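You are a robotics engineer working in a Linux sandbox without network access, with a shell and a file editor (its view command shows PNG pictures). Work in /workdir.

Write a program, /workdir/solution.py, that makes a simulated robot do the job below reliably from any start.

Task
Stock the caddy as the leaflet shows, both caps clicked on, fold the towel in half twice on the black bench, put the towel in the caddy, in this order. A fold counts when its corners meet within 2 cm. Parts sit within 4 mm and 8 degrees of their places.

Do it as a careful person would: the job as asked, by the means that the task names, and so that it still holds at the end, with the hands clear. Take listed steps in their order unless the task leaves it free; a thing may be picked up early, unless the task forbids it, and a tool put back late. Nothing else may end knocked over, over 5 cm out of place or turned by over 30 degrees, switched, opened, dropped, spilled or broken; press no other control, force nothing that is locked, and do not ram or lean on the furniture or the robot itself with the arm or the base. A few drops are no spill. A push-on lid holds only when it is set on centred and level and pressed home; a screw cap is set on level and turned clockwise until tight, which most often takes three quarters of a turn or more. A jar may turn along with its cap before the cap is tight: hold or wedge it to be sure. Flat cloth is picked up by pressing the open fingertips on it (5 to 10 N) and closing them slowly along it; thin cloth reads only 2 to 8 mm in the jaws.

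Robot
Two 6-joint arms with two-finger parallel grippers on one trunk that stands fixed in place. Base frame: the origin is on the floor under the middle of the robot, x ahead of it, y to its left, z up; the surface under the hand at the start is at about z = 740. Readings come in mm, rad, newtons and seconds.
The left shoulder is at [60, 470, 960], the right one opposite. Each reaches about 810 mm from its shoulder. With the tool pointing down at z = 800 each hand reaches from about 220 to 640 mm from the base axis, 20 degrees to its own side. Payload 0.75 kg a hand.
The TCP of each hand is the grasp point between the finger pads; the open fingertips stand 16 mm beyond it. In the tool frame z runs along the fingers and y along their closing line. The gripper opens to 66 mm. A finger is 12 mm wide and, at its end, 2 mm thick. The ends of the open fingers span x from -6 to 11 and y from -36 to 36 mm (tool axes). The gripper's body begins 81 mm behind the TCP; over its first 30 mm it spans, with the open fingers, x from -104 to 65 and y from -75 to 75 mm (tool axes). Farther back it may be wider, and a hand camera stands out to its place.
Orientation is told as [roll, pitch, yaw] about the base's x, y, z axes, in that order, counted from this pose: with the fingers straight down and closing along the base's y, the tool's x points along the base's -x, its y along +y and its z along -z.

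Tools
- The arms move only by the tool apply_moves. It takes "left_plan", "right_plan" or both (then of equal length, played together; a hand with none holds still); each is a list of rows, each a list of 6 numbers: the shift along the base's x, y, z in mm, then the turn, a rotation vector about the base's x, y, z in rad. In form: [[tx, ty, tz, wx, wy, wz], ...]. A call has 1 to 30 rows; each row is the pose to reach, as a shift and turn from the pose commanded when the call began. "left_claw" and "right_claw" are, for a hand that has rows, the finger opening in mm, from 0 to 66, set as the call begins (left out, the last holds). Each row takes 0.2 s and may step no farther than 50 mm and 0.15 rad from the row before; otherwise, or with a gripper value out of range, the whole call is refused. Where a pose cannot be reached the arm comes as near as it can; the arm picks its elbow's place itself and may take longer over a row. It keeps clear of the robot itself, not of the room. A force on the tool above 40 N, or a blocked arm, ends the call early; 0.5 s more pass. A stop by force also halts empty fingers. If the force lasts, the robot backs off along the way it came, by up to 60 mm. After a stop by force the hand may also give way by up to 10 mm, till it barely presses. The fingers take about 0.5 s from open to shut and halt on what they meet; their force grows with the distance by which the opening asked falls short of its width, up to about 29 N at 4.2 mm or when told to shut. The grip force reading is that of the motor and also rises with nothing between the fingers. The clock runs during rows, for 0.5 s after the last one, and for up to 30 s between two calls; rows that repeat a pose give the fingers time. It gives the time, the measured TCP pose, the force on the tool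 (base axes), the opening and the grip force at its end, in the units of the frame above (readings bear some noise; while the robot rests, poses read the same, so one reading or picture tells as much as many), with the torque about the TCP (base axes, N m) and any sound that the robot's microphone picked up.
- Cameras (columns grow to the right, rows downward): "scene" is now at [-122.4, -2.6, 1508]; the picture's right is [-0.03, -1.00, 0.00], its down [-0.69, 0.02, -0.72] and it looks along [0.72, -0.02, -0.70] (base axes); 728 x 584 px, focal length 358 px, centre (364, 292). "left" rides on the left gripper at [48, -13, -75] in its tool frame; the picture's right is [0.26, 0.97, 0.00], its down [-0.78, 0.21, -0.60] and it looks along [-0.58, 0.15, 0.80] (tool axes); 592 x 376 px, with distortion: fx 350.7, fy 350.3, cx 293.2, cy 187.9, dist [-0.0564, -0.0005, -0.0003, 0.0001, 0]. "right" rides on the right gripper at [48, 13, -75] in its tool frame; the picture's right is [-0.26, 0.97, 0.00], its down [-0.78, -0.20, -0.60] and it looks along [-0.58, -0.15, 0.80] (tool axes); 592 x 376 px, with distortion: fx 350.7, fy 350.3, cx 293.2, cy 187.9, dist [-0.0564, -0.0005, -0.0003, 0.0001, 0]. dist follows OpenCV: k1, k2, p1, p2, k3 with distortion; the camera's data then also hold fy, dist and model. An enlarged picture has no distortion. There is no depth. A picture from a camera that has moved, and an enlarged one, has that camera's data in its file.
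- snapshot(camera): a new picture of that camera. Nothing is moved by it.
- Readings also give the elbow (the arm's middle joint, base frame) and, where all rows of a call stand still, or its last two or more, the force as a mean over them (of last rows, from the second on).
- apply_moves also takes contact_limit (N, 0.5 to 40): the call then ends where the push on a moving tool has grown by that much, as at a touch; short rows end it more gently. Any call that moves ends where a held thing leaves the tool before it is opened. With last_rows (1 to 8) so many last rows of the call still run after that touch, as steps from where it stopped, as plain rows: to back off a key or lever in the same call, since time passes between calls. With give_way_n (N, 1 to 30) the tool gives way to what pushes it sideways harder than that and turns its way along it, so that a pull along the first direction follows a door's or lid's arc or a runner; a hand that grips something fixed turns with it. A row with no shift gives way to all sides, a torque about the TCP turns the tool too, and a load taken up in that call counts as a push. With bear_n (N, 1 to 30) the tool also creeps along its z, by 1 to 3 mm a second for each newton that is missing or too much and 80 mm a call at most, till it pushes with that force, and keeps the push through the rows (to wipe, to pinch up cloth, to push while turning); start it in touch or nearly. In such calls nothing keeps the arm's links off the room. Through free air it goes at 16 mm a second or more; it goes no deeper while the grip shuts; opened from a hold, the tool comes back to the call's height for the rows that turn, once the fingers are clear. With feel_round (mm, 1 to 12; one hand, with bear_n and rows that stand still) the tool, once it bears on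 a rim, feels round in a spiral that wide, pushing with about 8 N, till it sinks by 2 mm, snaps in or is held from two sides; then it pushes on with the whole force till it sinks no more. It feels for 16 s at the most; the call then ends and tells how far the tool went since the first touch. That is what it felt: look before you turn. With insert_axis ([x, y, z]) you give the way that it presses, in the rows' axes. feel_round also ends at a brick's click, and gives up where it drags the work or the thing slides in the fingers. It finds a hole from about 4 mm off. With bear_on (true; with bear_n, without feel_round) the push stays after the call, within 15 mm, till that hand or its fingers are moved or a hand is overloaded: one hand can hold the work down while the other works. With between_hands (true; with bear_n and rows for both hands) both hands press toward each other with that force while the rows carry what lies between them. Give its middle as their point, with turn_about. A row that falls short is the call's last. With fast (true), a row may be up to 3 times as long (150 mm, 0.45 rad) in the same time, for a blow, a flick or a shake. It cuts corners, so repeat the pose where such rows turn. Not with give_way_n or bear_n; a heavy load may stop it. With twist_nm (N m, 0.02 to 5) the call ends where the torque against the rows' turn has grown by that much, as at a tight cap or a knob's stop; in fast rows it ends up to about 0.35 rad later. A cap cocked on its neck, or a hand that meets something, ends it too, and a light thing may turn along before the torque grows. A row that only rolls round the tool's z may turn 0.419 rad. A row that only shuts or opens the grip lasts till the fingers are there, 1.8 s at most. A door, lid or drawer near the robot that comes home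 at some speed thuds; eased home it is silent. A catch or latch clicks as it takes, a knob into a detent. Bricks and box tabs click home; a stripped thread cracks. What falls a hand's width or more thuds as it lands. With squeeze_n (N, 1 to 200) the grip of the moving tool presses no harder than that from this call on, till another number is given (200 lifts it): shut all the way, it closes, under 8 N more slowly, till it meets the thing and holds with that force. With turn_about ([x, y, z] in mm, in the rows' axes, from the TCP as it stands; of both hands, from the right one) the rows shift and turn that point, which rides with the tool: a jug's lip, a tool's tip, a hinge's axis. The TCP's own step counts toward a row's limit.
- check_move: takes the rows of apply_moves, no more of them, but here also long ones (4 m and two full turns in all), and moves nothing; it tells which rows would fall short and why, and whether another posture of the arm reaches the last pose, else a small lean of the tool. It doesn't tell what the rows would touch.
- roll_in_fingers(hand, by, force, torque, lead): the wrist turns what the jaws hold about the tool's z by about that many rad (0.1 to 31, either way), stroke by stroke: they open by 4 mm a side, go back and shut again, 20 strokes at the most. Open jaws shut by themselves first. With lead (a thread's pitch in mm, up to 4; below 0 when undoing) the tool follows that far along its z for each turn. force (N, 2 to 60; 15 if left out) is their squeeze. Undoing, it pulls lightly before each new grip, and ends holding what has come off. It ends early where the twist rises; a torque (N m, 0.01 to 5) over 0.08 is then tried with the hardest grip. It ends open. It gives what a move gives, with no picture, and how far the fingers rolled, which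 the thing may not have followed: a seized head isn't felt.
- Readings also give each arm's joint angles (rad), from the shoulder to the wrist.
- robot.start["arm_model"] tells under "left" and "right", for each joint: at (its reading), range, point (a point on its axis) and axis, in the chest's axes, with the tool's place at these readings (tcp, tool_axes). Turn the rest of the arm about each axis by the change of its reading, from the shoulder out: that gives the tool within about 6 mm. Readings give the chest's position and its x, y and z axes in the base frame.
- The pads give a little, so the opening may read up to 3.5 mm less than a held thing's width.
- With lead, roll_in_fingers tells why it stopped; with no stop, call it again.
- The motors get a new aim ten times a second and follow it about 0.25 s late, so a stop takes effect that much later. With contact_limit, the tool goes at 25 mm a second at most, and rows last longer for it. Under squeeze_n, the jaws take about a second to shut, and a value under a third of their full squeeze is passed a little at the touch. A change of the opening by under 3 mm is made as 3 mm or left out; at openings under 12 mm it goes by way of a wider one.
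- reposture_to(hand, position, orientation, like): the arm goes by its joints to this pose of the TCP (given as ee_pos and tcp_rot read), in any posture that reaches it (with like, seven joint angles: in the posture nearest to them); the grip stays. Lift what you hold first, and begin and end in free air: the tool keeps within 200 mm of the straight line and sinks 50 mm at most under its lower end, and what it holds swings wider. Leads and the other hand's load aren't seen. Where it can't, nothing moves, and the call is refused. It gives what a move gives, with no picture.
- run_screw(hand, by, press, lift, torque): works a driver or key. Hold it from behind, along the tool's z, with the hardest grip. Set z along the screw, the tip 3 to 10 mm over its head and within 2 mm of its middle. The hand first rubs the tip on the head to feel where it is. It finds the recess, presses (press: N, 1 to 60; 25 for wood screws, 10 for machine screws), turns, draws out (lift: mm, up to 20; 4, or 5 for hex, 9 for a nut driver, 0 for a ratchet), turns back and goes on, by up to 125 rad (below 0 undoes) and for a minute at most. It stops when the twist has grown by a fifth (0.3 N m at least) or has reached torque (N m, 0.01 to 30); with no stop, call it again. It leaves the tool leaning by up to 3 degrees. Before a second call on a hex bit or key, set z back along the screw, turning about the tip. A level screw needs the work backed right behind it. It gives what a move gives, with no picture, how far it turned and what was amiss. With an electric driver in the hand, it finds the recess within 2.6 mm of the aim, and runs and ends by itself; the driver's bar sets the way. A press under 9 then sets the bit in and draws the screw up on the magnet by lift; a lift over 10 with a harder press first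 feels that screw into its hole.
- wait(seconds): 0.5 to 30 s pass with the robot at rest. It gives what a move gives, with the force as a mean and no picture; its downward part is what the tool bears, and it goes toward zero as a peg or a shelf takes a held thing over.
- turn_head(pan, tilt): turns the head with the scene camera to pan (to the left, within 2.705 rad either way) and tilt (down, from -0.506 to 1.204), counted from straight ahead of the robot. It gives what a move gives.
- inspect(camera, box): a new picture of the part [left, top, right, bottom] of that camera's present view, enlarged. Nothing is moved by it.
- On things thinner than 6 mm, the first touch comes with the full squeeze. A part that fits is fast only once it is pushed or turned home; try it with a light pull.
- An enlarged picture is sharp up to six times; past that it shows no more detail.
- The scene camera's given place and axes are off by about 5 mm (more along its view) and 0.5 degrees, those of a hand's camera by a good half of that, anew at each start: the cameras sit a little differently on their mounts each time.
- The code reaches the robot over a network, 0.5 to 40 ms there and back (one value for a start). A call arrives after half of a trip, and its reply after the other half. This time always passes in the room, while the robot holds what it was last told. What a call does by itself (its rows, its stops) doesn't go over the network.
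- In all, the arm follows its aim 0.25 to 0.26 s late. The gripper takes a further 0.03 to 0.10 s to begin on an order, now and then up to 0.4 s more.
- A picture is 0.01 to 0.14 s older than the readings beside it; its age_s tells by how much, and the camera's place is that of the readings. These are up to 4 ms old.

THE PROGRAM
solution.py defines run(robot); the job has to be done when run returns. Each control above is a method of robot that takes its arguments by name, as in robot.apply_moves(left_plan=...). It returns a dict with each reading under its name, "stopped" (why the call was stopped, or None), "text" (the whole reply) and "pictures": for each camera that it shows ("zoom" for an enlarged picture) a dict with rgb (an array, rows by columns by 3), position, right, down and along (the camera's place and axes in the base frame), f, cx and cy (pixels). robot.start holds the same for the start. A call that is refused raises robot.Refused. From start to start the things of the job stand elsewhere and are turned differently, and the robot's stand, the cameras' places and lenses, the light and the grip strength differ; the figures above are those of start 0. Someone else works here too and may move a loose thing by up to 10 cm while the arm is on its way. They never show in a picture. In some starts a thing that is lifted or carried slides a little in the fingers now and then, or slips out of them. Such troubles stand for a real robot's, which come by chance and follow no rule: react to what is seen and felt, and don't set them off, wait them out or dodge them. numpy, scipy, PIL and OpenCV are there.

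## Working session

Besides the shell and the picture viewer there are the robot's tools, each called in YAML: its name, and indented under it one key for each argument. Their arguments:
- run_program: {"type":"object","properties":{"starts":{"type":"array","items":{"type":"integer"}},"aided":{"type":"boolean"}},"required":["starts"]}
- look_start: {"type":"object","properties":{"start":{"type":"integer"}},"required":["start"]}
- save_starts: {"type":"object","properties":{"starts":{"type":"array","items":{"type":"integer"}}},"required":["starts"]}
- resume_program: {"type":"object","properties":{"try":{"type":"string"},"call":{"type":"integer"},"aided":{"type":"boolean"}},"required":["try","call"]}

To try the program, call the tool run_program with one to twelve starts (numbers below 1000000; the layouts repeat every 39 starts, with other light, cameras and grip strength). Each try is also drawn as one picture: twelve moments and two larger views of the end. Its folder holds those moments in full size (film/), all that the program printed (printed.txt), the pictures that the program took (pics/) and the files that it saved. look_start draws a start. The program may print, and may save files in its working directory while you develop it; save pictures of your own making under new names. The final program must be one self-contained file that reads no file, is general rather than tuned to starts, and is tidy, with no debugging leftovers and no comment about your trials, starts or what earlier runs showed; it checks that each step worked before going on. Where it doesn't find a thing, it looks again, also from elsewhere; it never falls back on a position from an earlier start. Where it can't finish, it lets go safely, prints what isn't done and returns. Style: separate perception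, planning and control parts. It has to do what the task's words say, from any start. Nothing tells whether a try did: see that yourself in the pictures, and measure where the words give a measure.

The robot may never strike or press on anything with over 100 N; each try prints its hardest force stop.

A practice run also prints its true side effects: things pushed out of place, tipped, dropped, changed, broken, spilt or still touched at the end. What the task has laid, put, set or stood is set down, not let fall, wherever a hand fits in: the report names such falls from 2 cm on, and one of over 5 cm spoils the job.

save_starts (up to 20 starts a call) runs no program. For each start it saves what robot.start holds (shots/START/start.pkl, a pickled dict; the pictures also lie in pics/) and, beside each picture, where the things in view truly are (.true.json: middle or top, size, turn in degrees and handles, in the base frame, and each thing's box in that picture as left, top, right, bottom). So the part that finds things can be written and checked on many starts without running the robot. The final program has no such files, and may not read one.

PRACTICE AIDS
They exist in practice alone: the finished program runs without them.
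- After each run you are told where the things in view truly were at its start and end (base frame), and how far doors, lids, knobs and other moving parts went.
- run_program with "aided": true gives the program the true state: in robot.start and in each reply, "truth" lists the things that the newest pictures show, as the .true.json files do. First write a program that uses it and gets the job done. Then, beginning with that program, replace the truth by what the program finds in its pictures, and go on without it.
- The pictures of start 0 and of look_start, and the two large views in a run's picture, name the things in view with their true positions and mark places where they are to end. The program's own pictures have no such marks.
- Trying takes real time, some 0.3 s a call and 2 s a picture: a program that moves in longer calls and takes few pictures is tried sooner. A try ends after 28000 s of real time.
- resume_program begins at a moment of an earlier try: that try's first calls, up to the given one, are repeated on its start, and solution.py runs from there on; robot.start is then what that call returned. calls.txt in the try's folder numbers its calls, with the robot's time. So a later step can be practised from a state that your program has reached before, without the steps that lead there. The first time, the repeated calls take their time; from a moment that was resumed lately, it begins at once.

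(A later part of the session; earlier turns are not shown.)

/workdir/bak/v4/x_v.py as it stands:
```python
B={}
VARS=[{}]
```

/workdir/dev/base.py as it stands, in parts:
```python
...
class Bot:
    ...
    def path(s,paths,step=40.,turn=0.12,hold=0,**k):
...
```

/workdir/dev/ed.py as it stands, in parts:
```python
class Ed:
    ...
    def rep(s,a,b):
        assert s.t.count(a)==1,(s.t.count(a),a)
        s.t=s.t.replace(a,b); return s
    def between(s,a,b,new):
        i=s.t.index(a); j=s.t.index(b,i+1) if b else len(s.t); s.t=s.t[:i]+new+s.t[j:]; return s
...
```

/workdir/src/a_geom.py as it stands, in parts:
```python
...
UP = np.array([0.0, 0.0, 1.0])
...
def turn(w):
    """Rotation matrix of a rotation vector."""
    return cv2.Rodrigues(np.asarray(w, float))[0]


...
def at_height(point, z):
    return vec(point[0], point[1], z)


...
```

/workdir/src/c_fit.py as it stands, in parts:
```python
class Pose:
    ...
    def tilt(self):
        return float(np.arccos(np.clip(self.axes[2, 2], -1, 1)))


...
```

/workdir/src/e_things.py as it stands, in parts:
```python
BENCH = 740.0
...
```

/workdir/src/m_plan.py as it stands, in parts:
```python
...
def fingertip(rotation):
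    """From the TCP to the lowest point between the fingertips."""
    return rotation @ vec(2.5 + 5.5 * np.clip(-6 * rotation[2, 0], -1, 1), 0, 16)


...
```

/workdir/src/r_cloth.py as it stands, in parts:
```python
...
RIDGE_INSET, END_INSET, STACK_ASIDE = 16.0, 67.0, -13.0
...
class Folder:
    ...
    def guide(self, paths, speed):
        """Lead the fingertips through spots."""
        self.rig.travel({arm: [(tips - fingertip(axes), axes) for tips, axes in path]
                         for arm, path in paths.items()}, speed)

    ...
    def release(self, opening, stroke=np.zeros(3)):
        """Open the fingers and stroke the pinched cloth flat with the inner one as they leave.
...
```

```bash
cd /workdir && ls runs | tail -5 && cat src/r_cloth.py && cat src/x_v.py && cat src/x_m.py
```

```text
082_start3
082_start32
082_start36
082_start37
082_start9
TOWEL_SIZES = [(410, 305), (410, 148), (210, 160)]
FIRST_CREASE = vec(370, 150, BENCH + 7)
RIDGE_INSET, END_INSET, STACK_ASIDE = 16.0, 67.0, -13.0
RIDGE_AHEAD = {"left": 1.5, "right": -2.5}

# How the hanging towel is laid down: the fingertips' way to go and their height, and the fingers' tilt.
LAYING = [(230, 147), (197, 135), (165, 122), (133, 108)]
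LAYING += [(155 * share, 145 * share ** 1.25) for share in np.linspace(0.72, 0, 9)]
LAYING_TILTS = np.interp([way for way, _ in LAYING], [0, 77, 155], [0.7, 0.85, 0.75])

# How the folded towel is drawn into the tray: the fingertips' way past its middle, their height and their tilt.
STOWING = [(-170, 118, 0.49), (-80, 118, 0.84), (10, 118, 0.84), (58, 55, 0.79), (70, 30, 0.52)]


class Pinch:
    """A way to take up cloth: the opening, the push, the fingers' tilt toward the cloth, how far in from
    the edge the inner finger stands, and how far the hand goes inward as it shuts. Shut, the fingers hold
    no more than shut_most unless the cloth has bunched; lifted, they hold between least and most."""

    def __init__(self, opening, force, tilt, reach, sweep, shut_most, least, most):
        self.opening, self.force, self.tilt, self.reach, self.sweep = opening, force, tilt, reach, sweep
        self.shut_most, self.least, self.most = shut_most, least, most


RIDGE_PINCH = Pinch(54, 3.0, 0.0, 0, 0, 9.5, 1.5, 7.5)
END_PINCH = Pinch(60, 12, 0.105, 46, 0, 30, 5.5, 8.5)
STACK_PINCH = Pinch(66, 12, 0.26, 48, 28, 30, 7.5, 30)
P = {}  # dev


class Folder:
    """Folds the towel and lays it in the tray."""

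    def __init__(self, rig, eyes, hands, stocker):
        self.rig, self.eyes, self.hands, self.stocker = rig, eyes, hands, stocker
        self.known = self.turned = self.stowed = False
        self.folds = self.misses = self.bunches = self.smoothings = 0
        self.holding = []

    # ---- looking

    def see(self):
        """The towel, as the scene camera sees it from close; its area tells how often it is folded."""
        self.hands.park(*self.rig.arms.values())
        rough = Towel(self.stocker.bench_view())
        folds = int(np.clip(np.round(np.log2(TOWEL_LENGTH * TOWEL_WIDTH / rough.area)), 0, 2))
        view = self.eyes.scene(rough.outline.min(0) - [45, 45, 30], rough.outline.max(0) + [45, 45, 30])
        towel = Towel(view, 2 ** folds)
        dev_towel(towel)  # dev
        return towel, folds

    def edge_by_hand(self, arm, edge, outward, layers):
        """A point of the towel's edge that the arm expects here, as its camera finds it."""
        found = Towel(self.eyes.hand(arm), layers).edge(edge, outward, span=24)
        dev_log("edge", arm.side, found, "d", (found - edge) @ outward)  # dev
        return found

    def corrections(self, edges, layers):
        """Hover over edges, each a point, its outward direction and the hand's yaw; tells how far off they are."""
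        self.hover({arm: (point + 2 * UP, arm.chain.reaching(point + 40 * UP, yaw))
                    for arm, (point, _, yaw) in edges.items()}, 40)
        return {arm: (self.edge_by_hand(arm, point, outward, layers) - point) * [1, 1, 0]
                for arm, (point, outward, _) in edges.items()}

    # ---- handling cloth; a spot is a place for the fingertips and the tool's axes there

    def guide(self, paths, speed):
        """Lead the fingertips through spots."""
        self.rig.travel({arm: [(tips - fingertip(axes), axes) for tips, axes in path]
                         for arm, path in paths.items()}, speed)

    def hover(self, spots, opening):
        """Bring the open fingertips to rest just over spots on the towel."""
        targets = {arm: (tips + 13 * UP - fingertip(axes), axes) for arm, (tips, axes) in spots.items()}
        paths = {}
        for arm, (position, axes) in targets.items():
            here, now = arm.pose()
            paths[arm] = [(here + max(0.0, position[2] + 25 - here[2]) * UP, now),
                          (position + np.clip(here[2] - position[2], 25, 60) * UP, axes), (position, axes)]
        self.rig.travel(paths, **{f"{arm.side}_claw": float(opening) for arm in spots})
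        self.rig.settle(targets, 2.0, 2)

    def pinch(self, spots, way, inward=np.zeros(3)):
        """Press the fingertips on spots and shut them slowly; tells how far off the spots they came down."""
        rig, arms = self.rig, list(spots)
        pressing = {"bear_n": way.force + 3 * min(self.misses, 2), "insert_axis": DOWN}
        rig.settle({arm: (tips + 10 * UP - fingertip(axes), axes) for arm, (tips, axes) in spots.items()}, 1.5, 3)
        self.guide({arm: [spot] for arm, spot in spots.items()}, 60)
        rig.stay(arms, 5, **pressing)
        strays = {arm: arm.pose()[0] + fingertip(axes) - tips for arm, (tips, axes) in spots.items()}
        dev_log("pressed", *strays.values())  # dev
        sweep = np.linspace(0, way.sweep, 9)[1:]
        rig.send({arm: [(arm.aim[0] + far * inward, arm.aim[1]) for far in sweep] for arm in arms},
                 squeeze_n=6, **pressing, **{f"{arm.side}_claw": 0.0 for arm in arms})
        self.holding = list(arms)
        rig.claw(arms, 0, 2, squeeze_n=200, **pressing)
        self.holding.sort(key=lambda arm: -arm.opening)
        bunched = self.holding[0].opening > way.shut_most
        grips = {arm: arm.pose()[0] + fingertip(axes) for arm, (_, axes) in spots.items()}
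        self.guide({arm: [(grips[arm] + 25 * UP + 8 * inward, axes)] for arm, (_, axes) in spots.items()}, 60)
        dev_log("RES op", *[arm.opening for arm in arms])  # dev
        missed = min(arm.opening for arm in arms) < way.least
        bunched = bunched or max(arm.opening for arm in arms) > way.most
        if missed or bunched and self.bunches < 2:
            self.misses, self.bunches = self.misses + missed, self.bunches + bunched
            self.guide({arm: [(grips[arm] + 3 * UP, axes)] for arm, (_, axes) in spots.items()}, 60)
            self.release(way.opening)
            raise Failure("the fingers did not catch the towel cleanly")
        self.misses = self.bunches = 0
        for arm in arms:
            rig.anchor(arm)
        return strays

    def take_edge(self, arm, edge, outward, layers, way):
        """Pinch up all layers at a point of the edge, one finger on the bench; tells how far off it came down."""
        yaw = heading(outward) + np.pi / 2
        yaw += np.pi * (np.cos(yaw - arm.chain.outward(edge)) < 0)
        tilt = turn(way.tilt * np.cross(UP, outward))

        def spot(edge):
            tips = at_height(edge - outward * (way.reach - way.opening / 2 * np.cos(way.tilt)),
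                             BENCH + max(way.opening / 2 * np.sin(way.tilt), 4.5 * layers))
            return tips, arm.chain.leaning(tips, yaw, tilt)

        self.hover({arm: spot(edge)}, way.opening)
        return self.pinch({arm: spot(self.edge_by_hand(arm, edge, outward, layers))}, way, -outward)[arm]

    def release(self, opening, stroke=np.zeros(3)):
        """Open the fingers and stroke the pinched cloth flat with the inner one as they leave.

        Of two hands, the one that pinched up more goes first, past the towel's edge: the other keeps
        the towel from coming along if it has caught on a fingertip.
        """
        arms = list(self.holding)
        for arm in arms:
            self.rig.claw([arm], opening, 2)
            self.holding.remove(arm)
            position, axes = arm.pose()
            aside = 50 * axes[:, 0] * [1, 1, 0] * (len(arms) > 1)
            off = stroke + 12 * unit(stroke) + 25 * UP
            self.rig.travel({arm: [(position + step, axes) for step in (stroke, off + aside)]}, 110)
            self.rig.travel({arm: [(arm.pose()[0] + 35 * UP, arm.pose()[1])]}, 110, **{f"{arm.side}_claw": 60.0})
        self.hands.park(*arms)

    def drop(self, arm):
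        """Let go of the cloth, if the hand has it, from low down."""
        if arm in self.holding:
            self.holding.remove(arm)
            position = arm.pose()[0]
            self.rig.move(arm, at_height(position, min(position[2], BENCH + 60)), speed=80)
            self.rig.claw([arm], 44, 2)

    def rub(self, spots, shift, angle=0.0):
        """Press the open fingertips on spots of the towel, and slide or turn it under them."""
        pressing = {"bear_n": 6, "insert_axis": DOWN}
        self.hover(spots, 60)
        self.guide({arm: [spot] for arm, spot in spots.items()}, 60)
        self.rig.stay(list(spots), 5, **pressing)
        shares = np.linspace(0, 0.5, 17 if angle else 6)[1:]
        for _ in range(2):
            self.rig.send({arm: [(arm.aim[0] + share * shift, turn(share * angle * UP) @ arm.aim[1])
                                 for share in shares] for arm in spots}, **pressing)
        self.rig.follow({arm: [(arm.pose()[0] + 40 * UP, arm.pose()[1])] for arm in spots})
        self.hands.park(*spots)

    # ---- the steps

    def smooth(self, towel):
        """Draw a pleat out of the open towel, by one half of it."""
        if TOWEL_LENGTH - towel.length > TOWEL_WIDTH - towel.width:
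            way, size, whole, asides = towel.left, towel.length, TOWEL_LENGTH, {self.rig.left: 0}
        else:
            way, size, whole = towel.ahead * (1 if towel.middle[0] < 440 else -1), towel.width, TOWEL_WIDTH
            asides = {arm: 135 * SIDES[arm.side] for arm in self.rig.arms.values()}
        shift, spots = min(whole + 22 - size, 120) * way, {}
        for arm, aside in asides.items():
            tips = at_height(arm.offset(towel.middle + (size / 2 - 45) * way + aside * towel.left), towel.top)
            choices = [arm.chain.leaning(at, 0.0) for at in (tips, tips + shift)]
            spots[arm] = tips, max(choices, key=lambda axes: axes[2, 2])
        self.rub(spots, shift)

    def find_middle_line(self, towel):
        """The spots at both ends of the open towel's middle line, found by each hand's camera; and the ways inward."""
        handy = 1 if towel.middle[0] < 413 else -1
        edges, inward, hems, spots = {}, {}, {}, {}
        for arm in self.rig.arms.values():
            side = SIDES[arm.side]
            middle, ahead = towel.midway(towel.corner(-1, side), towel.corner(1, side))
            edges[arm], inward[arm] = middle + RIDGE_AHEAD[arm.side] * ahead, side * np.cross(ahead, UP)
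            hems[arm] = towel.edge(towel.corner(handy, side) + 30 * inward[arm], handy * ahead), handy * ahead
        shifts = self.corrections({arm: (arm.offset(hem), way, heading(inward[arm]))
                                   for arm, (hem, way) in hems.items()}, 1)
        dev_log("RES sh", *[round(s[0], 1) for s in shifts.values()])  # dev
        for arm, (hem, _) in hems.items():
            edges[arm] = towel.edge(edges[arm], -inward[arm]) + arm.offset(hem) - hem + shifts[arm]
            tips = at_height(edges[arm] + RIDGE_INSET * inward[arm], towel.top + 1)
            spots[arm] = tips, arm.chain.leaning(tips, heading(inward[arm]))
        self.hover(spots, RIDGE_PINCH.opening)
        for arm, (tips, axes) in spots.items():
            found = self.edge_by_hand(arm, edges[arm], -inward[arm], 1)
            spots[arm] = tips + (found - edges[arm]) * [1, 1, 0], axes
        return spots, inward

    def fold_lengthwise(self, towel):
        """Lift the towel by its middle line with both hands, and lay it down doubled."""
        front = min(towel.corner(-1, 1)[0], towel.corner(-1, -1)[0], self.stocker.caddy([-TRAY_HALF[0], 0, 0])[0] - 8)
        crease = np.maximum(FIRST_CREASE, [front + 20, 0, 0])
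        spots, inward = self.find_middle_line(towel)
        self.pinch(spots, RIDGE_PINCH)
        paths = {}
        for arm, (tips, _) in spots.items():
            side, high = SIDES[arm.side], at_height(tips, BENCH + 160)
            end = at_height(arm.offset(crease + [0, side * (TOWEL_LENGTH / 2 - RIDGE_INSET - 1), 0]), crease[2])
            paths[arm] = [(high, arm.chain.leaning(high, heading(inward[arm])))]
            for (way, height), tilt in zip(LAYING, LAYING_TILTS):
                tips = end + [way, 0, height]
                paths[arm].append((tips, arm.chain.leaning(tips, -side * np.pi / 2, turn([0, -tilt, 0]))))
        self.guide({arm: path[:2] for arm, path in paths.items()}, 120)
        self.guide({arm: path[2:] for arm, path in paths.items()}, 80)
        self.release(24, vec(-22, 0, 0))

    def fold_across(self, strip):
        """Carry the strip's left end over onto its right end."""
        arm, way = self.rig.left, END_PINCH
        hems = [strip.edge(strip.corner(1, side) - 35 * side * strip.left, strip.ahead) for side in (1, -1)]
        left = unit(hems[0] - hems[1])
        ahead = np.cross(left, UP)
        moving, lying = (strip.edge(hem + 35 * side * left - END_INSET * ahead, side * left)
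                         for hem, side in zip(hems, (1, -1)))
        goal = arm.offset(lying)
        goal = goal + self.corrections({arm: (goal, -left, heading(ahead))}, 2)[arm]
        stray = self.take_edge(arm, arm.offset(moving), left, 2, way)
        rest = Towel(self.eyes.around(lying, 130, 10), 2)
        drawn = rest.edge(lying, -left, 20) - lying
        hem = hems[1] + drawn
        goal = goal + 1.45 * drawn + rest.edge(hem, ahead) - hem + (stray @ ahead + 1.5) * ahead
        position, axes = arm.pose()
        start, end = position + fingertip(axes), at_height(goal + (way.reach + 7.5) * left, BENCH + 30)
        landing = arm.chain.reaching(at_height(end - 30 * left, BENCH + 60), heading(ahead))
        swing, shares = turn_of(landing @ axes.T), np.linspace(0.05, 1, 20)
        heights = np.interp(shares, [0, 0.15, 0.6, 1], [start[2], BENCH + 65, BENCH + 65, BENCH + 52])
        path = [(at_height(start + share * (end - start), height), turn(share * swing) @ axes)
                for share, height in zip(shares, heights)]
        self.guide({arm: path}, 100)
        self.rig.settle({arm: (path[-1][0] - fingertip(landing), landing)}, 1.5, 2)
        self.guide({arm: [(end, landing)]}, 60)
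        self.release(44, -30 * left)

    def swivel(self, stack):
        """Press on the folded towel and turn it round where it lies, its closed end toward the caddy."""
        arm = self.rig.left
        tips = at_height(arm.offset(stack.middle), stack.top)
        self.rub({arm: (tips, tool_axes(arm.chain.outward(tips) - np.pi / 2))}, np.zeros(3), np.pi)

    def stow(self, stack):
        """Take the folded towel by its closed end and draw it over the rim into the tray."""
        arm, tray = self.stocker.arm, self.stocker.caddy_by_arm()
        outward, drawn = -stack.left, -tray.axes[:, 1]
        edge = stack.edge((stack.corner(1, -1) + stack.corner(-1, -1)) / 2 + STACK_ASIDE * stack.ahead, outward)
        self.take_edge(arm, arm.offset(edge), outward, 4, STACK_PINCH)
        position, axes = arm.pose()
        square = tool_axes(heading(tray.axes[:, 0]))
        path = [(at_height(position + fingertip(axes) + 40 * outward, BENCH + 45), axes)]
        path += [(at_height(tray([STACK_ASIDE, 0, 0]) + far * drawn, BENCH + height),
                  turn(tilt * np.cross(drawn, UP)) @ square) for far, height, tilt in STOWING]
        self.guide({arm: path[:2]}, 110)
        self.guide({arm: path[2:4]}, 80)
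        self.guide({arm: path[4:]}, 80)
        self.release(40)

    def advance(self):
        """One step toward the folded towel in the tray, and a look at what came of it."""
        self.stocker.track_caddy()
        towel, folds = self.see()
        pleated = towel.length < TOWEL_LENGTH - 15 or towel.width < TOWEL_WIDTH - 10
        if folds == 0 and pleated and self.smoothings < 3:
            self.smoothings += 1
            self.smooth(towel)
        elif folds == 0:
            self.fold_lengthwise(towel)
        elif folds == 1:
            self.fold_across(towel)
        elif not self.turned:
            self.swivel(towel)
            self.turned = True
        else:
            self.stow(towel)
        towel, folds = self.see()
        if folds == 2 and self.turned and not self.stowed and towel.middle[1] > -200: dev_rep("W", self.rig, True)  # dev
        self.stowed = folds == 2 and np.abs(self.stocker.caddy.inverse()(towel.middle)[:2]).max() < 50
        dev_log("RES is", round(towel.length), round(towel.width))  # dev
        if not self.stowed and not np.allclose([towel.length, towel.width], TOWEL_SIZES[folds], atol=35):
            raise Failure(f"the towel measures {towel.length:.0f} by {towel.width:.0f} mm")
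        self.folds = folds
LAY=[(58,55,45),(70,30,30)]; LIFT=[(0,110,48)]
B=dict(first=(-170,118,28))
S0=[[(-80,118,48),(10,118,48)],LAY,LIFT,[(42,70,48),(60,36,44)],LIFT,[(36,70,48),(50,36,44)],LIFT,[(28,70,48),(40,36,44)],LIFT]
VARS=[dict(B,steps=S0+[[(36,70,48),(50,34,44)]]),dict(B,steps=S0+[[(36,70,48),(50,30,30)]])]
def dev_stow(self, stack):
    arm, tray = self.stocker.arm, self.stocker.caddy_by_arm()
    outward, drawn = -stack.left, -tray.axes[:, 1]
    edge = stack.edge((stack.corner(1, -1) + stack.corner(-1, -1)) / 2 + STACK_ASIDE * stack.ahead, outward)
    self.take_edge(arm, arm.offset(edge), outward, 4, STACK_PINCH)
    position, axes = arm.pose()
    def over(far, height, tilt):
        return (at_height(tray([STACK_ASIDE, 0, 0]) + far * drawn, BENCH + height), turn(np.radians(tilt) * np.cross(drawn, UP)) @ tool_axes(heading(tray.axes[:, 0])))
    def look(tag):
        c = arm.pose()[0] * [1, 1, 0] + [0, 80, BENCH]; self.eyes.around(c, 135, 100)
        H = dev_corners()
        if H is not None: dev_log('STEP', tag, self.rig.calls, ((H - H[1]) @ turn(np.pi * UP))[[0, 2, 3], :2].round().ravel().astype(int).tolist(), self.stocker.caddy.inverse()(H[1]).round(), H[0][2] - H[1][2], arm.opening)
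    look('A')
    self.guide({arm: [(at_height(position + fingertip(axes) + 40 * outward, BENCH + 45), axes), over(*P['first'])]}, 110)
    for step in P['steps']:
        self.guide({arm: [over(*s) for s in step]}, 80); look(str(step[-1]).replace(' ', ''))
    self.release(40); look('free')
Folder.stow = dev_stow
```

```bash
cd /workdir && cat mk3.sh fin.sh && wc -l src/*.py && cat src/s_job.py
```

```text
#!/bin/bash
cd /workdir; ./mk2.sh a_geom b_view c_fit d_hand e_things f_eyes dev k_kin m_plan p_ctl q_parts "$@"; python3 -m pyflakes solution.py 2>/dev/null | head
#!/bin/bash
# clean build: no dev module, no dev lines
cd /workdir; python3 - <<'P'
import re
out=[]
for n in "a_geom b_view c_fit d_hand e_things f_eyes k_kin m_plan p_ctl q_parts r_cloth s_job".split():
    t=''.join(l for l in open(f'src/{n}.py') if not l.rstrip().endswith('# dev'))
    out.append(t.strip('\n'))
t='\n\n\n'.join(out)+'\n'
t=re.sub(r'\n{4,}','\n\n\n',t)
assert 'dev_' not in t and 'P[' not in t, [l for l in t.split('\n') if 'dev_' in l or 'P[' in l]
open('solution.py','w').write(t)
P
python3 -m py_compile solution.py; python3 -m pyflakes solution.py 2>/dev/null | head; wc -l solution.py; date
    77 src/a_geom.py
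    60 src/b_view.py
   194 src/c_fit.py
    44 src/d_hand.py
    90 src/dev.py
   323 src/e_things.py
    74 src/f_eyes.py
    91 src/k_kin.py
   192 src/m_plan.py
    93 src/old_e_things.py
   168 src/old_p_ctl.py
   277 src/old_r_cloth_P.py
   193 src/p_ctl.py
   637 src/q_parts.py
   294 src/r_cloth.py
    73 src/s_job.py
     7 src/x_a.py
    31 src/x_b.py
    73 src/x_c.py
    37 src/x_cap.py
    74 src/x_d.py
    21 src/x_dir.py
    48 src/x_e.py
    29 src/x_f1.py
    44 src/x_fold1.py
    15 src/x_g.py
     6 src/x_j.py
    25 src/x_k.py
    57 src/x_lib.py
    18 src/x_m.py
    78 src/x_mid.py
     7 src/x_n.py
    21 src/x_p.py
    35 src/x_pinch.py
    49 src/x_pk.py
    14 src/x_r.py
    16 src/x_s.py
    31 src/x_scoop.py
    34 src/x_t.py
     7 src/x_u.py
     4 src/x_v.py
     5 src/x_w.py
  3666 total


class Job:
    """The whole task; each step is checked, and tried again where it went wrong."""

    def __init__(self, robot):
        self.troubles = (Failure, robot.Refused)
        self.rig = Rig(robot)
        self.eyes = Eyes(self.rig)
        self.hands = Hands(self.rig, self.eyes)
        self.stocker = Stocker(self.rig, self.eyes, self.hands)
        self.folder = Folder(self.rig, self.eyes, self.hands, self.stocker)

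    def prepare(self):
        """Find the things, and show each hand camera its fingers against the bright towel."""
        for arm in self.rig.arms.values():
            self.rig.anchor(arm)
        self.stocker.survey()
        towel, caddy = self.stocker.towel, self.stocker.caddy
        bare = [spot for spot in towel.middle + grid(300, 400, 0, step=10.0)
                if -120 < towel.depth(spot) < -25 and spot[0] > towel.middle[0] - 100 and caddy.inverse()(spot)[1] > 135]
        for arm in self.rig.arms.values():
            position = towel.middle + 90 * SIDES[arm.side] * towel.left - 60 * towel.ahead + 130 * UP
            lean = max(0.0, arm.chain.least_lean(position) + 0.1)
            self.rig.travel({arm: [(position, tool_axes(arm.chain.outward(position) / 2, lean))]})
            self.eyes.calibrate(arm, bare)
            self.hands.park(arm)
        self.folder.known = True

    def free_hands(self):
        """Set down whatever is held, and take the hands out of the way."""
        for arm in self.rig.arms.values():
            for step in (self.stocker.put_aside, self.folder.drop, self.hands.park):
                try:
                    step(arm)
                except self.troubles as trouble:
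                    dev_log("RES FREE", str(trouble)[:70])  # dev
                    print(f"While freeing the {arm.side} hand: {trouble}")

    def keep_at(self, step, is_done, setbacks):
        """Repeat a step till its work is seen to be done; tells whether it is."""
        for _ in range(setbacks + 5):
            try:
                step()
            except self.troubles as trouble:
                print(f"Setback: {trouble}")
                dev_log("RES FAIL", self.rig.calls, str(trouble)[:70]); dev_bench(self.rig)  # dev
                self.free_hands()
                setbacks -= 1
            if is_done() or setbacks < 0:
                break
        return is_done()

    def do(self):
        """Work through the task in its order; gives what is left undone."""
        stocker, folder = self.stocker, self.folder
        steps = [("finding the things", self.prepare, lambda: folder.known, 2)]
        steps += [(seat.name, lambda seat=seat: stocker.advance(seat), lambda seat=seat: seat in stocker.filled, 5) for seat in LEAFLET]
        steps += [("the towel's first fold", folder.advance, lambda: folder.folds >= 1, 3),
                  ("the towel's second fold", folder.advance, lambda: folder.folds >= 2, 3),
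                  ("the towel in the caddy", folder.advance, lambda: folder.stowed, 3)]
        while steps and self.keep_at(*steps[0][1:]):
            dev_step(steps[0][0], self)  # dev
            steps.pop(0)
        self.free_hands()
        return [step[0] for step in steps]


def run(robot):
    dev_variant()  # dev
    undone = Job(robot).do()
    dev_log("RES undone", len(undone))  # dev
    print("Not done: " + "; ".join(undone) + "." if undone else "The caddy is stocked and the folded towel lies in it.")
```

```bash
cd /workdir && python3 - <<'P'
import sys
sys.path.insert(0,'dev')
from ed import Ed
with Ed('r_cloth') as e:
    e.rep('''# How the folded towel is drawn into the tray: the fingertips' way past its middle, their height and their tilt.
STOWING = [(-170, 118, 0.49), (-80, 118, 0.84), (10, 118, 0.84), (58, 55, 0.79), (70, 30, 0.52)]
''','''# How the folded towel is drawn into the tray, stroke by stroke: the fingertips' way past its middle, their height
# and their tilt. The pull shifts the top layer, so the end is lifted once more and laid down slack.
STOWING = [[(-170, 118, 0.49)], [(-80, 118, 0.84), (10, 118, 0.84)], [(58, 55, 0.79), (70, 30, 0.52)],
           [(0, 110, 0.84)], [(36, 70, 0.84), (50, 30, 0.52)]]
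''')
    e.between('''        path = [(at_height(position + fingertip(axes) + 40 * outward, BENCH + 45), axes)]''','''        self.release(40)

    def advance''','''        strokes = [[(at_height(tray([STACK_ASIDE, 0, 0]) + far * drawn, BENCH + height),
                     turn(tilt * np.cross(drawn, UP)) @ square) for far, height, tilt in stroke] for stroke in STOWING]
        raised = at_height(position + fingertip(axes) + 40 * outward, BENCH + 45), axes
        self.guide({arm: [raised] + strokes[0]}, 110)
        for stroke in strokes[1:]:
            self.guide({arm: stroke}, 80)
''')
P
cat dev/ed.py; sed -n '/def stow/,/def advance/p' src/r_cloth.py; cat src/dev.py; cat dev/r2.sh
```

```text
class Ed:
    def __init__(s,name): s.f=f'/workdir/src/{name}.py'; s.t=open(s.f).read()
    def rep(s,a,b):
        assert s.t.count(a)==1,(s.t.count(a),a)
        s.t=s.t.replace(a,b); return s
    def between(s,a,b,new):
        i=s.t.index(a); j=s.t.index(b,i+1) if b else len(s.t); s.t=s.t[:i]+new+s.t[j:]; return s
    def __enter__(s): return s
    def __exit__(s,t,*a):
        if t is None: open(s.f,'w').write(s.t)
    def stow(self, stack):
        """Take the folded towel by its closed end and draw it over the rim into the tray."""
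        arm, tray = self.stocker.arm, self.stocker.caddy_by_arm()
        outward, drawn = -stack.left, -tray.axes[:, 1]
        edge = stack.edge((stack.corner(1, -1) + stack.corner(-1, -1)) / 2 + STACK_ASIDE * stack.ahead, outward)
        self.take_edge(arm, arm.offset(edge), outward, 4, STACK_PINCH)
        position, axes = arm.pose()
        square = tool_axes(heading(tray.axes[:, 0]))
        strokes = [[(at_height(tray([STACK_ASIDE, 0, 0]) + far * drawn, BENCH + height),
                     turn(tilt * np.cross(drawn, UP)) @ square) for far, height, tilt in stroke] for stroke in STOWING]
        raised = at_height(position + fingertip(axes) + 40 * outward, BENCH + 45), axes
        self.guide({arm: [raised] + strokes[0]}, 110)
        for stroke in strokes[1:]:
            self.guide({arm: stroke}, 80)
        self.release(40)

    def advance(self):
import json, pickle, time, os
_LOG = None
TRUTH = []
def dev_log(*a):
    global _LOG
    if _LOG is None: _LOG = open('log.txt', 'w')
    def f(x):
        if isinstance(x, (np.ndarray, float, np.floating)): return np.round(x, 1 if np.abs(x).max(initial=0) > 20 else 2).tolist()
        if isinstance(x, (list, tuple)): return [f(y) for y in x]
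        return x
    print(*[f(x) for x in a], file=_LOG, flush=True)
def dev_call(rig, control, arguments, reply):
    rig.calls += 1
    if 'truth' in reply: TRUTH[:] = reply['truth']
    if 'left_ee_pos' in reply:
        extra = [l for l in reply['text'].split('\n') if not l.startswith(('left_', 'right_', 'chest', 'head', 'time', 'left j', 'right j', 'stops so'))]
        opts = {k: v for k, v in arguments.items() if not k.endswith('plan') and k not in ('like', 'position', 'orientation')}
        hs = [h for h in SIDES if h + '_plan' in arguments or arguments.get('hand') == h]
        dev_log(' #', rig.calls, reply['time_s'], control[:5], *[x for h in hs for x in (h[0].upper(), reply[h + '_ee_pos'], 'F', reply[h + '_force'], 'op', reply[h + '_opening'])], opts or '', extra or '')
    for name, pic in reply.get('pictures', {}).items():
        os.makedirs('p', exist_ok=True)
        cv2.imwrite(f'p/{rig.calls:03d}_{name}.png', pic['rgb'][:, :, ::-1])
        d = {k: np.asarray(v).tolist() for k, v in pic.items() if k != 'rgb'}
        d['readings'] = {k: v for k, v in rig.readings.items() if k.startswith(('left_', 'right_'))}
        d['camera'] = arguments.get('camera'); d['truth'] = reply.get('truth')
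        json.dump(d, open(f'p/{rig.calls:03d}_{name}.json', 'w'))
def truth(name, key=None): return [t for t in TRUTH if t['name'] == name and (key is None or key in t)]
def variant(n, tag):
    for i in range(999):
        try: os.makedirs(f'/tmp/var_{tag}/{i}'); return i % n
        except FileExistsError: pass
def dev_zoom(rig, pts):
    c = rig.robot.start['pictures'].get('scene') or rig.call('snapshot', camera='scene')['pictures']['scene']
    d = np.array(pts, float) - c['position']; z = d @ c['along']
    u = np.stack([c['cx'] + c['f'] * (d @ c['right']) / z, c['cy'] + c['f'] * (d @ c['down']) / z], -1)
    rig.call('inspect', camera='scene', box=[int(x) for x in (*np.maximum(u.min(0), 0), *np.minimum(u.max(0), (728, 584)))])

NAMES={'brush':'round brush','red tape':'red tape roll','blue tape':'blue tape roll','bag roll':'waste bag roll','cap':'peg cap'}
def dev_near(kind,p):
    T=truth(NAMES[kind.name],'centre')
    if not T: return None,None
    t=min(T,key=lambda t:norm((np.array(t['centre'])-p)[:2])); return at_height(t['centre'],t['centre'][2]-t['size'][2]/2),t['tilt']
def dev_part(tag,arm,s,guess):
    f,tilt=dev_near(s.kind,s.foot)
    dev_log(tag,s.kind.name,s.foot,'d',s.foot-guess,'q',s.share,s.contrast,s.seen,'tilt',round(np.degrees(s.pose.tilt),1),*(('ERR',s.foot-f,tilt) if f is not None else ()))
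def dev_held(arm,view,s):
    p=view.tool.inverse()@s.pose
    dev_log('held',s.kind.name,p.origin,'d',p.origin-arm.held.pose.origin,'dax',np.degrees(p.axes[:,2]-arm.held.pose.axes[:,2]),'q',s.share,s.contrast,s.seen,'true',*dev_near(s.kind,s.foot))
def dev_caddy(tag,s,guess=None):
    if s is None: return
    t=truth('caddy','top')
    dev_log(tag,s.foot,'yaw',round(np.degrees(heading(s.pose.axes[:,0])),1),'tilt',round(np.degrees(s.pose.tilt),1),'q',s.share,s.contrast,s.seen,*(('d',s.pose(THICK_PEG)-guess(THICK_PEG)) if guess else ()),*(('true',t[0]['top'],t[0]['yaw']) if t else ()))
def dev_true(seat):
    t=truth('caddy','top')
    if not t: return
    P=Pose(at_height(t[0]['top'],740),turn(np.radians(t[0]['yaw']+90)*UP)); f,tilt=dev_near(seat.kind,P(seat.foot))
    if f is not None: dev_log('true miss',P.inverse()(f)-seat.foot,tilt)
def dev_leaflet(rig):
    dev_zoom(rig,[[700,-100,740],[700,-600,740],[850,-100,1020],[850,-600,1020]]); dev_log('LEAFLET',rig.calls)
def dev_corners():
    t=truth('towel'); return np.array(t[0]['own_corners']) if t else None
def dev_spread(C): return round(max(norm((a-b)[:2]) for a in C for b in C))
def dev_towel(t):
    dev_log('towel',t.middle,t.length,t.width,round(t.area/402/297,2),'corners',*[t.corner(a,b)[:2] for a,b in((-1,1),(-1,-1),(1,-1),(1,1))],'true',dev_corners())
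def dev_hang(rig,arm,c):
    dev_zoom(rig,[c+[-120,170,0],c+[-120,-170,0],c+[200,170,300],c+[200,-170,300]])
    C=dev_corners()
    if C is not None: dev_log('hang',arm.opening,(C-arm.pose()[0]).round())
def dev_bench(rig): dev_zoom(rig,[[200,550,740],[200,-550,740],[800,550,800],[800,-550,800]]); dev_log('PICF',rig.calls)
def dev_variant():
    v=variant(len(VARS),'k'); dev_log('VARIANT',v); P.update(VARS[v]); dev_log('RES',*[x for k,x in VARS[v].items() if k!='steps' and (k not in B or B[k]!=x)])
    for k,x in VARS[v].items():
        if '.' in k: setattr(globals()[k.split('.')[0]+'_PINCH'],k.split('.')[1],x)
def dev_rep(tag,rig,flip=False):
    H=dev_corners(); dev_log('PIC'+tag,rig.calls)
    if H is not None: dev_log('RES',tag,dev_spread(H),((H-H[1])@turn(np.pi*flip*UP))[[0,2,3],:2].round())
def dev_step(name,job):
    rig=job.rig; D=dev_corners()
    if name==LEAFLET[-1].name: t=job.stocker.towel; dev_log('RES stocked',round(rig.readings['time_s']),round(t.length),round(t.width))
    if 'first' in name and D is not None: dev_log('RES F1',(D[3]-D[0])[:2],(D[2]-D[1])[:2]); dev_log('PIC1',rig.calls)
    if 'second' in name: dev_rep('2',rig)
    if 'in the caddy' in name: dev_rep('3',rig,True)
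def dev_dump(tag,**k):
    import types
    v=k['view']; P_=lambda p:(p.origin,p.axes); t=truth('caddy','top'); seat=k['seat']; f,tilt=dev_near(seat.kind,k['part'].origin)
    d=dict(eye=v.eye,axes=v.axes,focal=v.focal,centre=v.centre,bend=v.bend,size=v.size,rgb=v.rgb.astype(np.float16),hidden=v.hidden>0,filled=[LEAFLET.index(s) for s in k['filled']],seat=LEAFLET.index(seat),caddy=P_(k['caddy']),prior=P_(k['prior']),part=P_(k['part']),true=t,foot=f)
    if seat.kind is BRUSH: os.makedirs(tag,exist_ok=True); pickle.dump(d,open(f'{tag}/{len(os.listdir(tag)):02d}.pkl','wb'))
def dev_fallen(s):
    T=truth(NAMES[s.kind.name],'centre'); c=s.pose(s.kind.solid.middle); t=min(T,key=lambda t:norm(np.array(t['centre'])-c),default=None)
    dev_log('fallen',s.kind.name,c,'axis',s.pose.axes[:,2],'q',s.share,s.contrast,s.seen,*(('true',t['centre'],t['tilt']) if t else ()))
#!/bin/bash
cd /workdir; for r in runs/$1_*; do echo -n "$(basename $r | sed 's/.*start//'): "; grep -h "^RES" $r/log.txt | grep -v "stocked\|undone 0\|RES is\|^RES $\|RES sh\|RES op\|RES W" | sed 's/RES //; s/ sl .*//' | tr '\n' '|' | sed 's/\.0\b//g; s/, /,/g; s/a move was cut short (stopped in row//g'; echo; done
```

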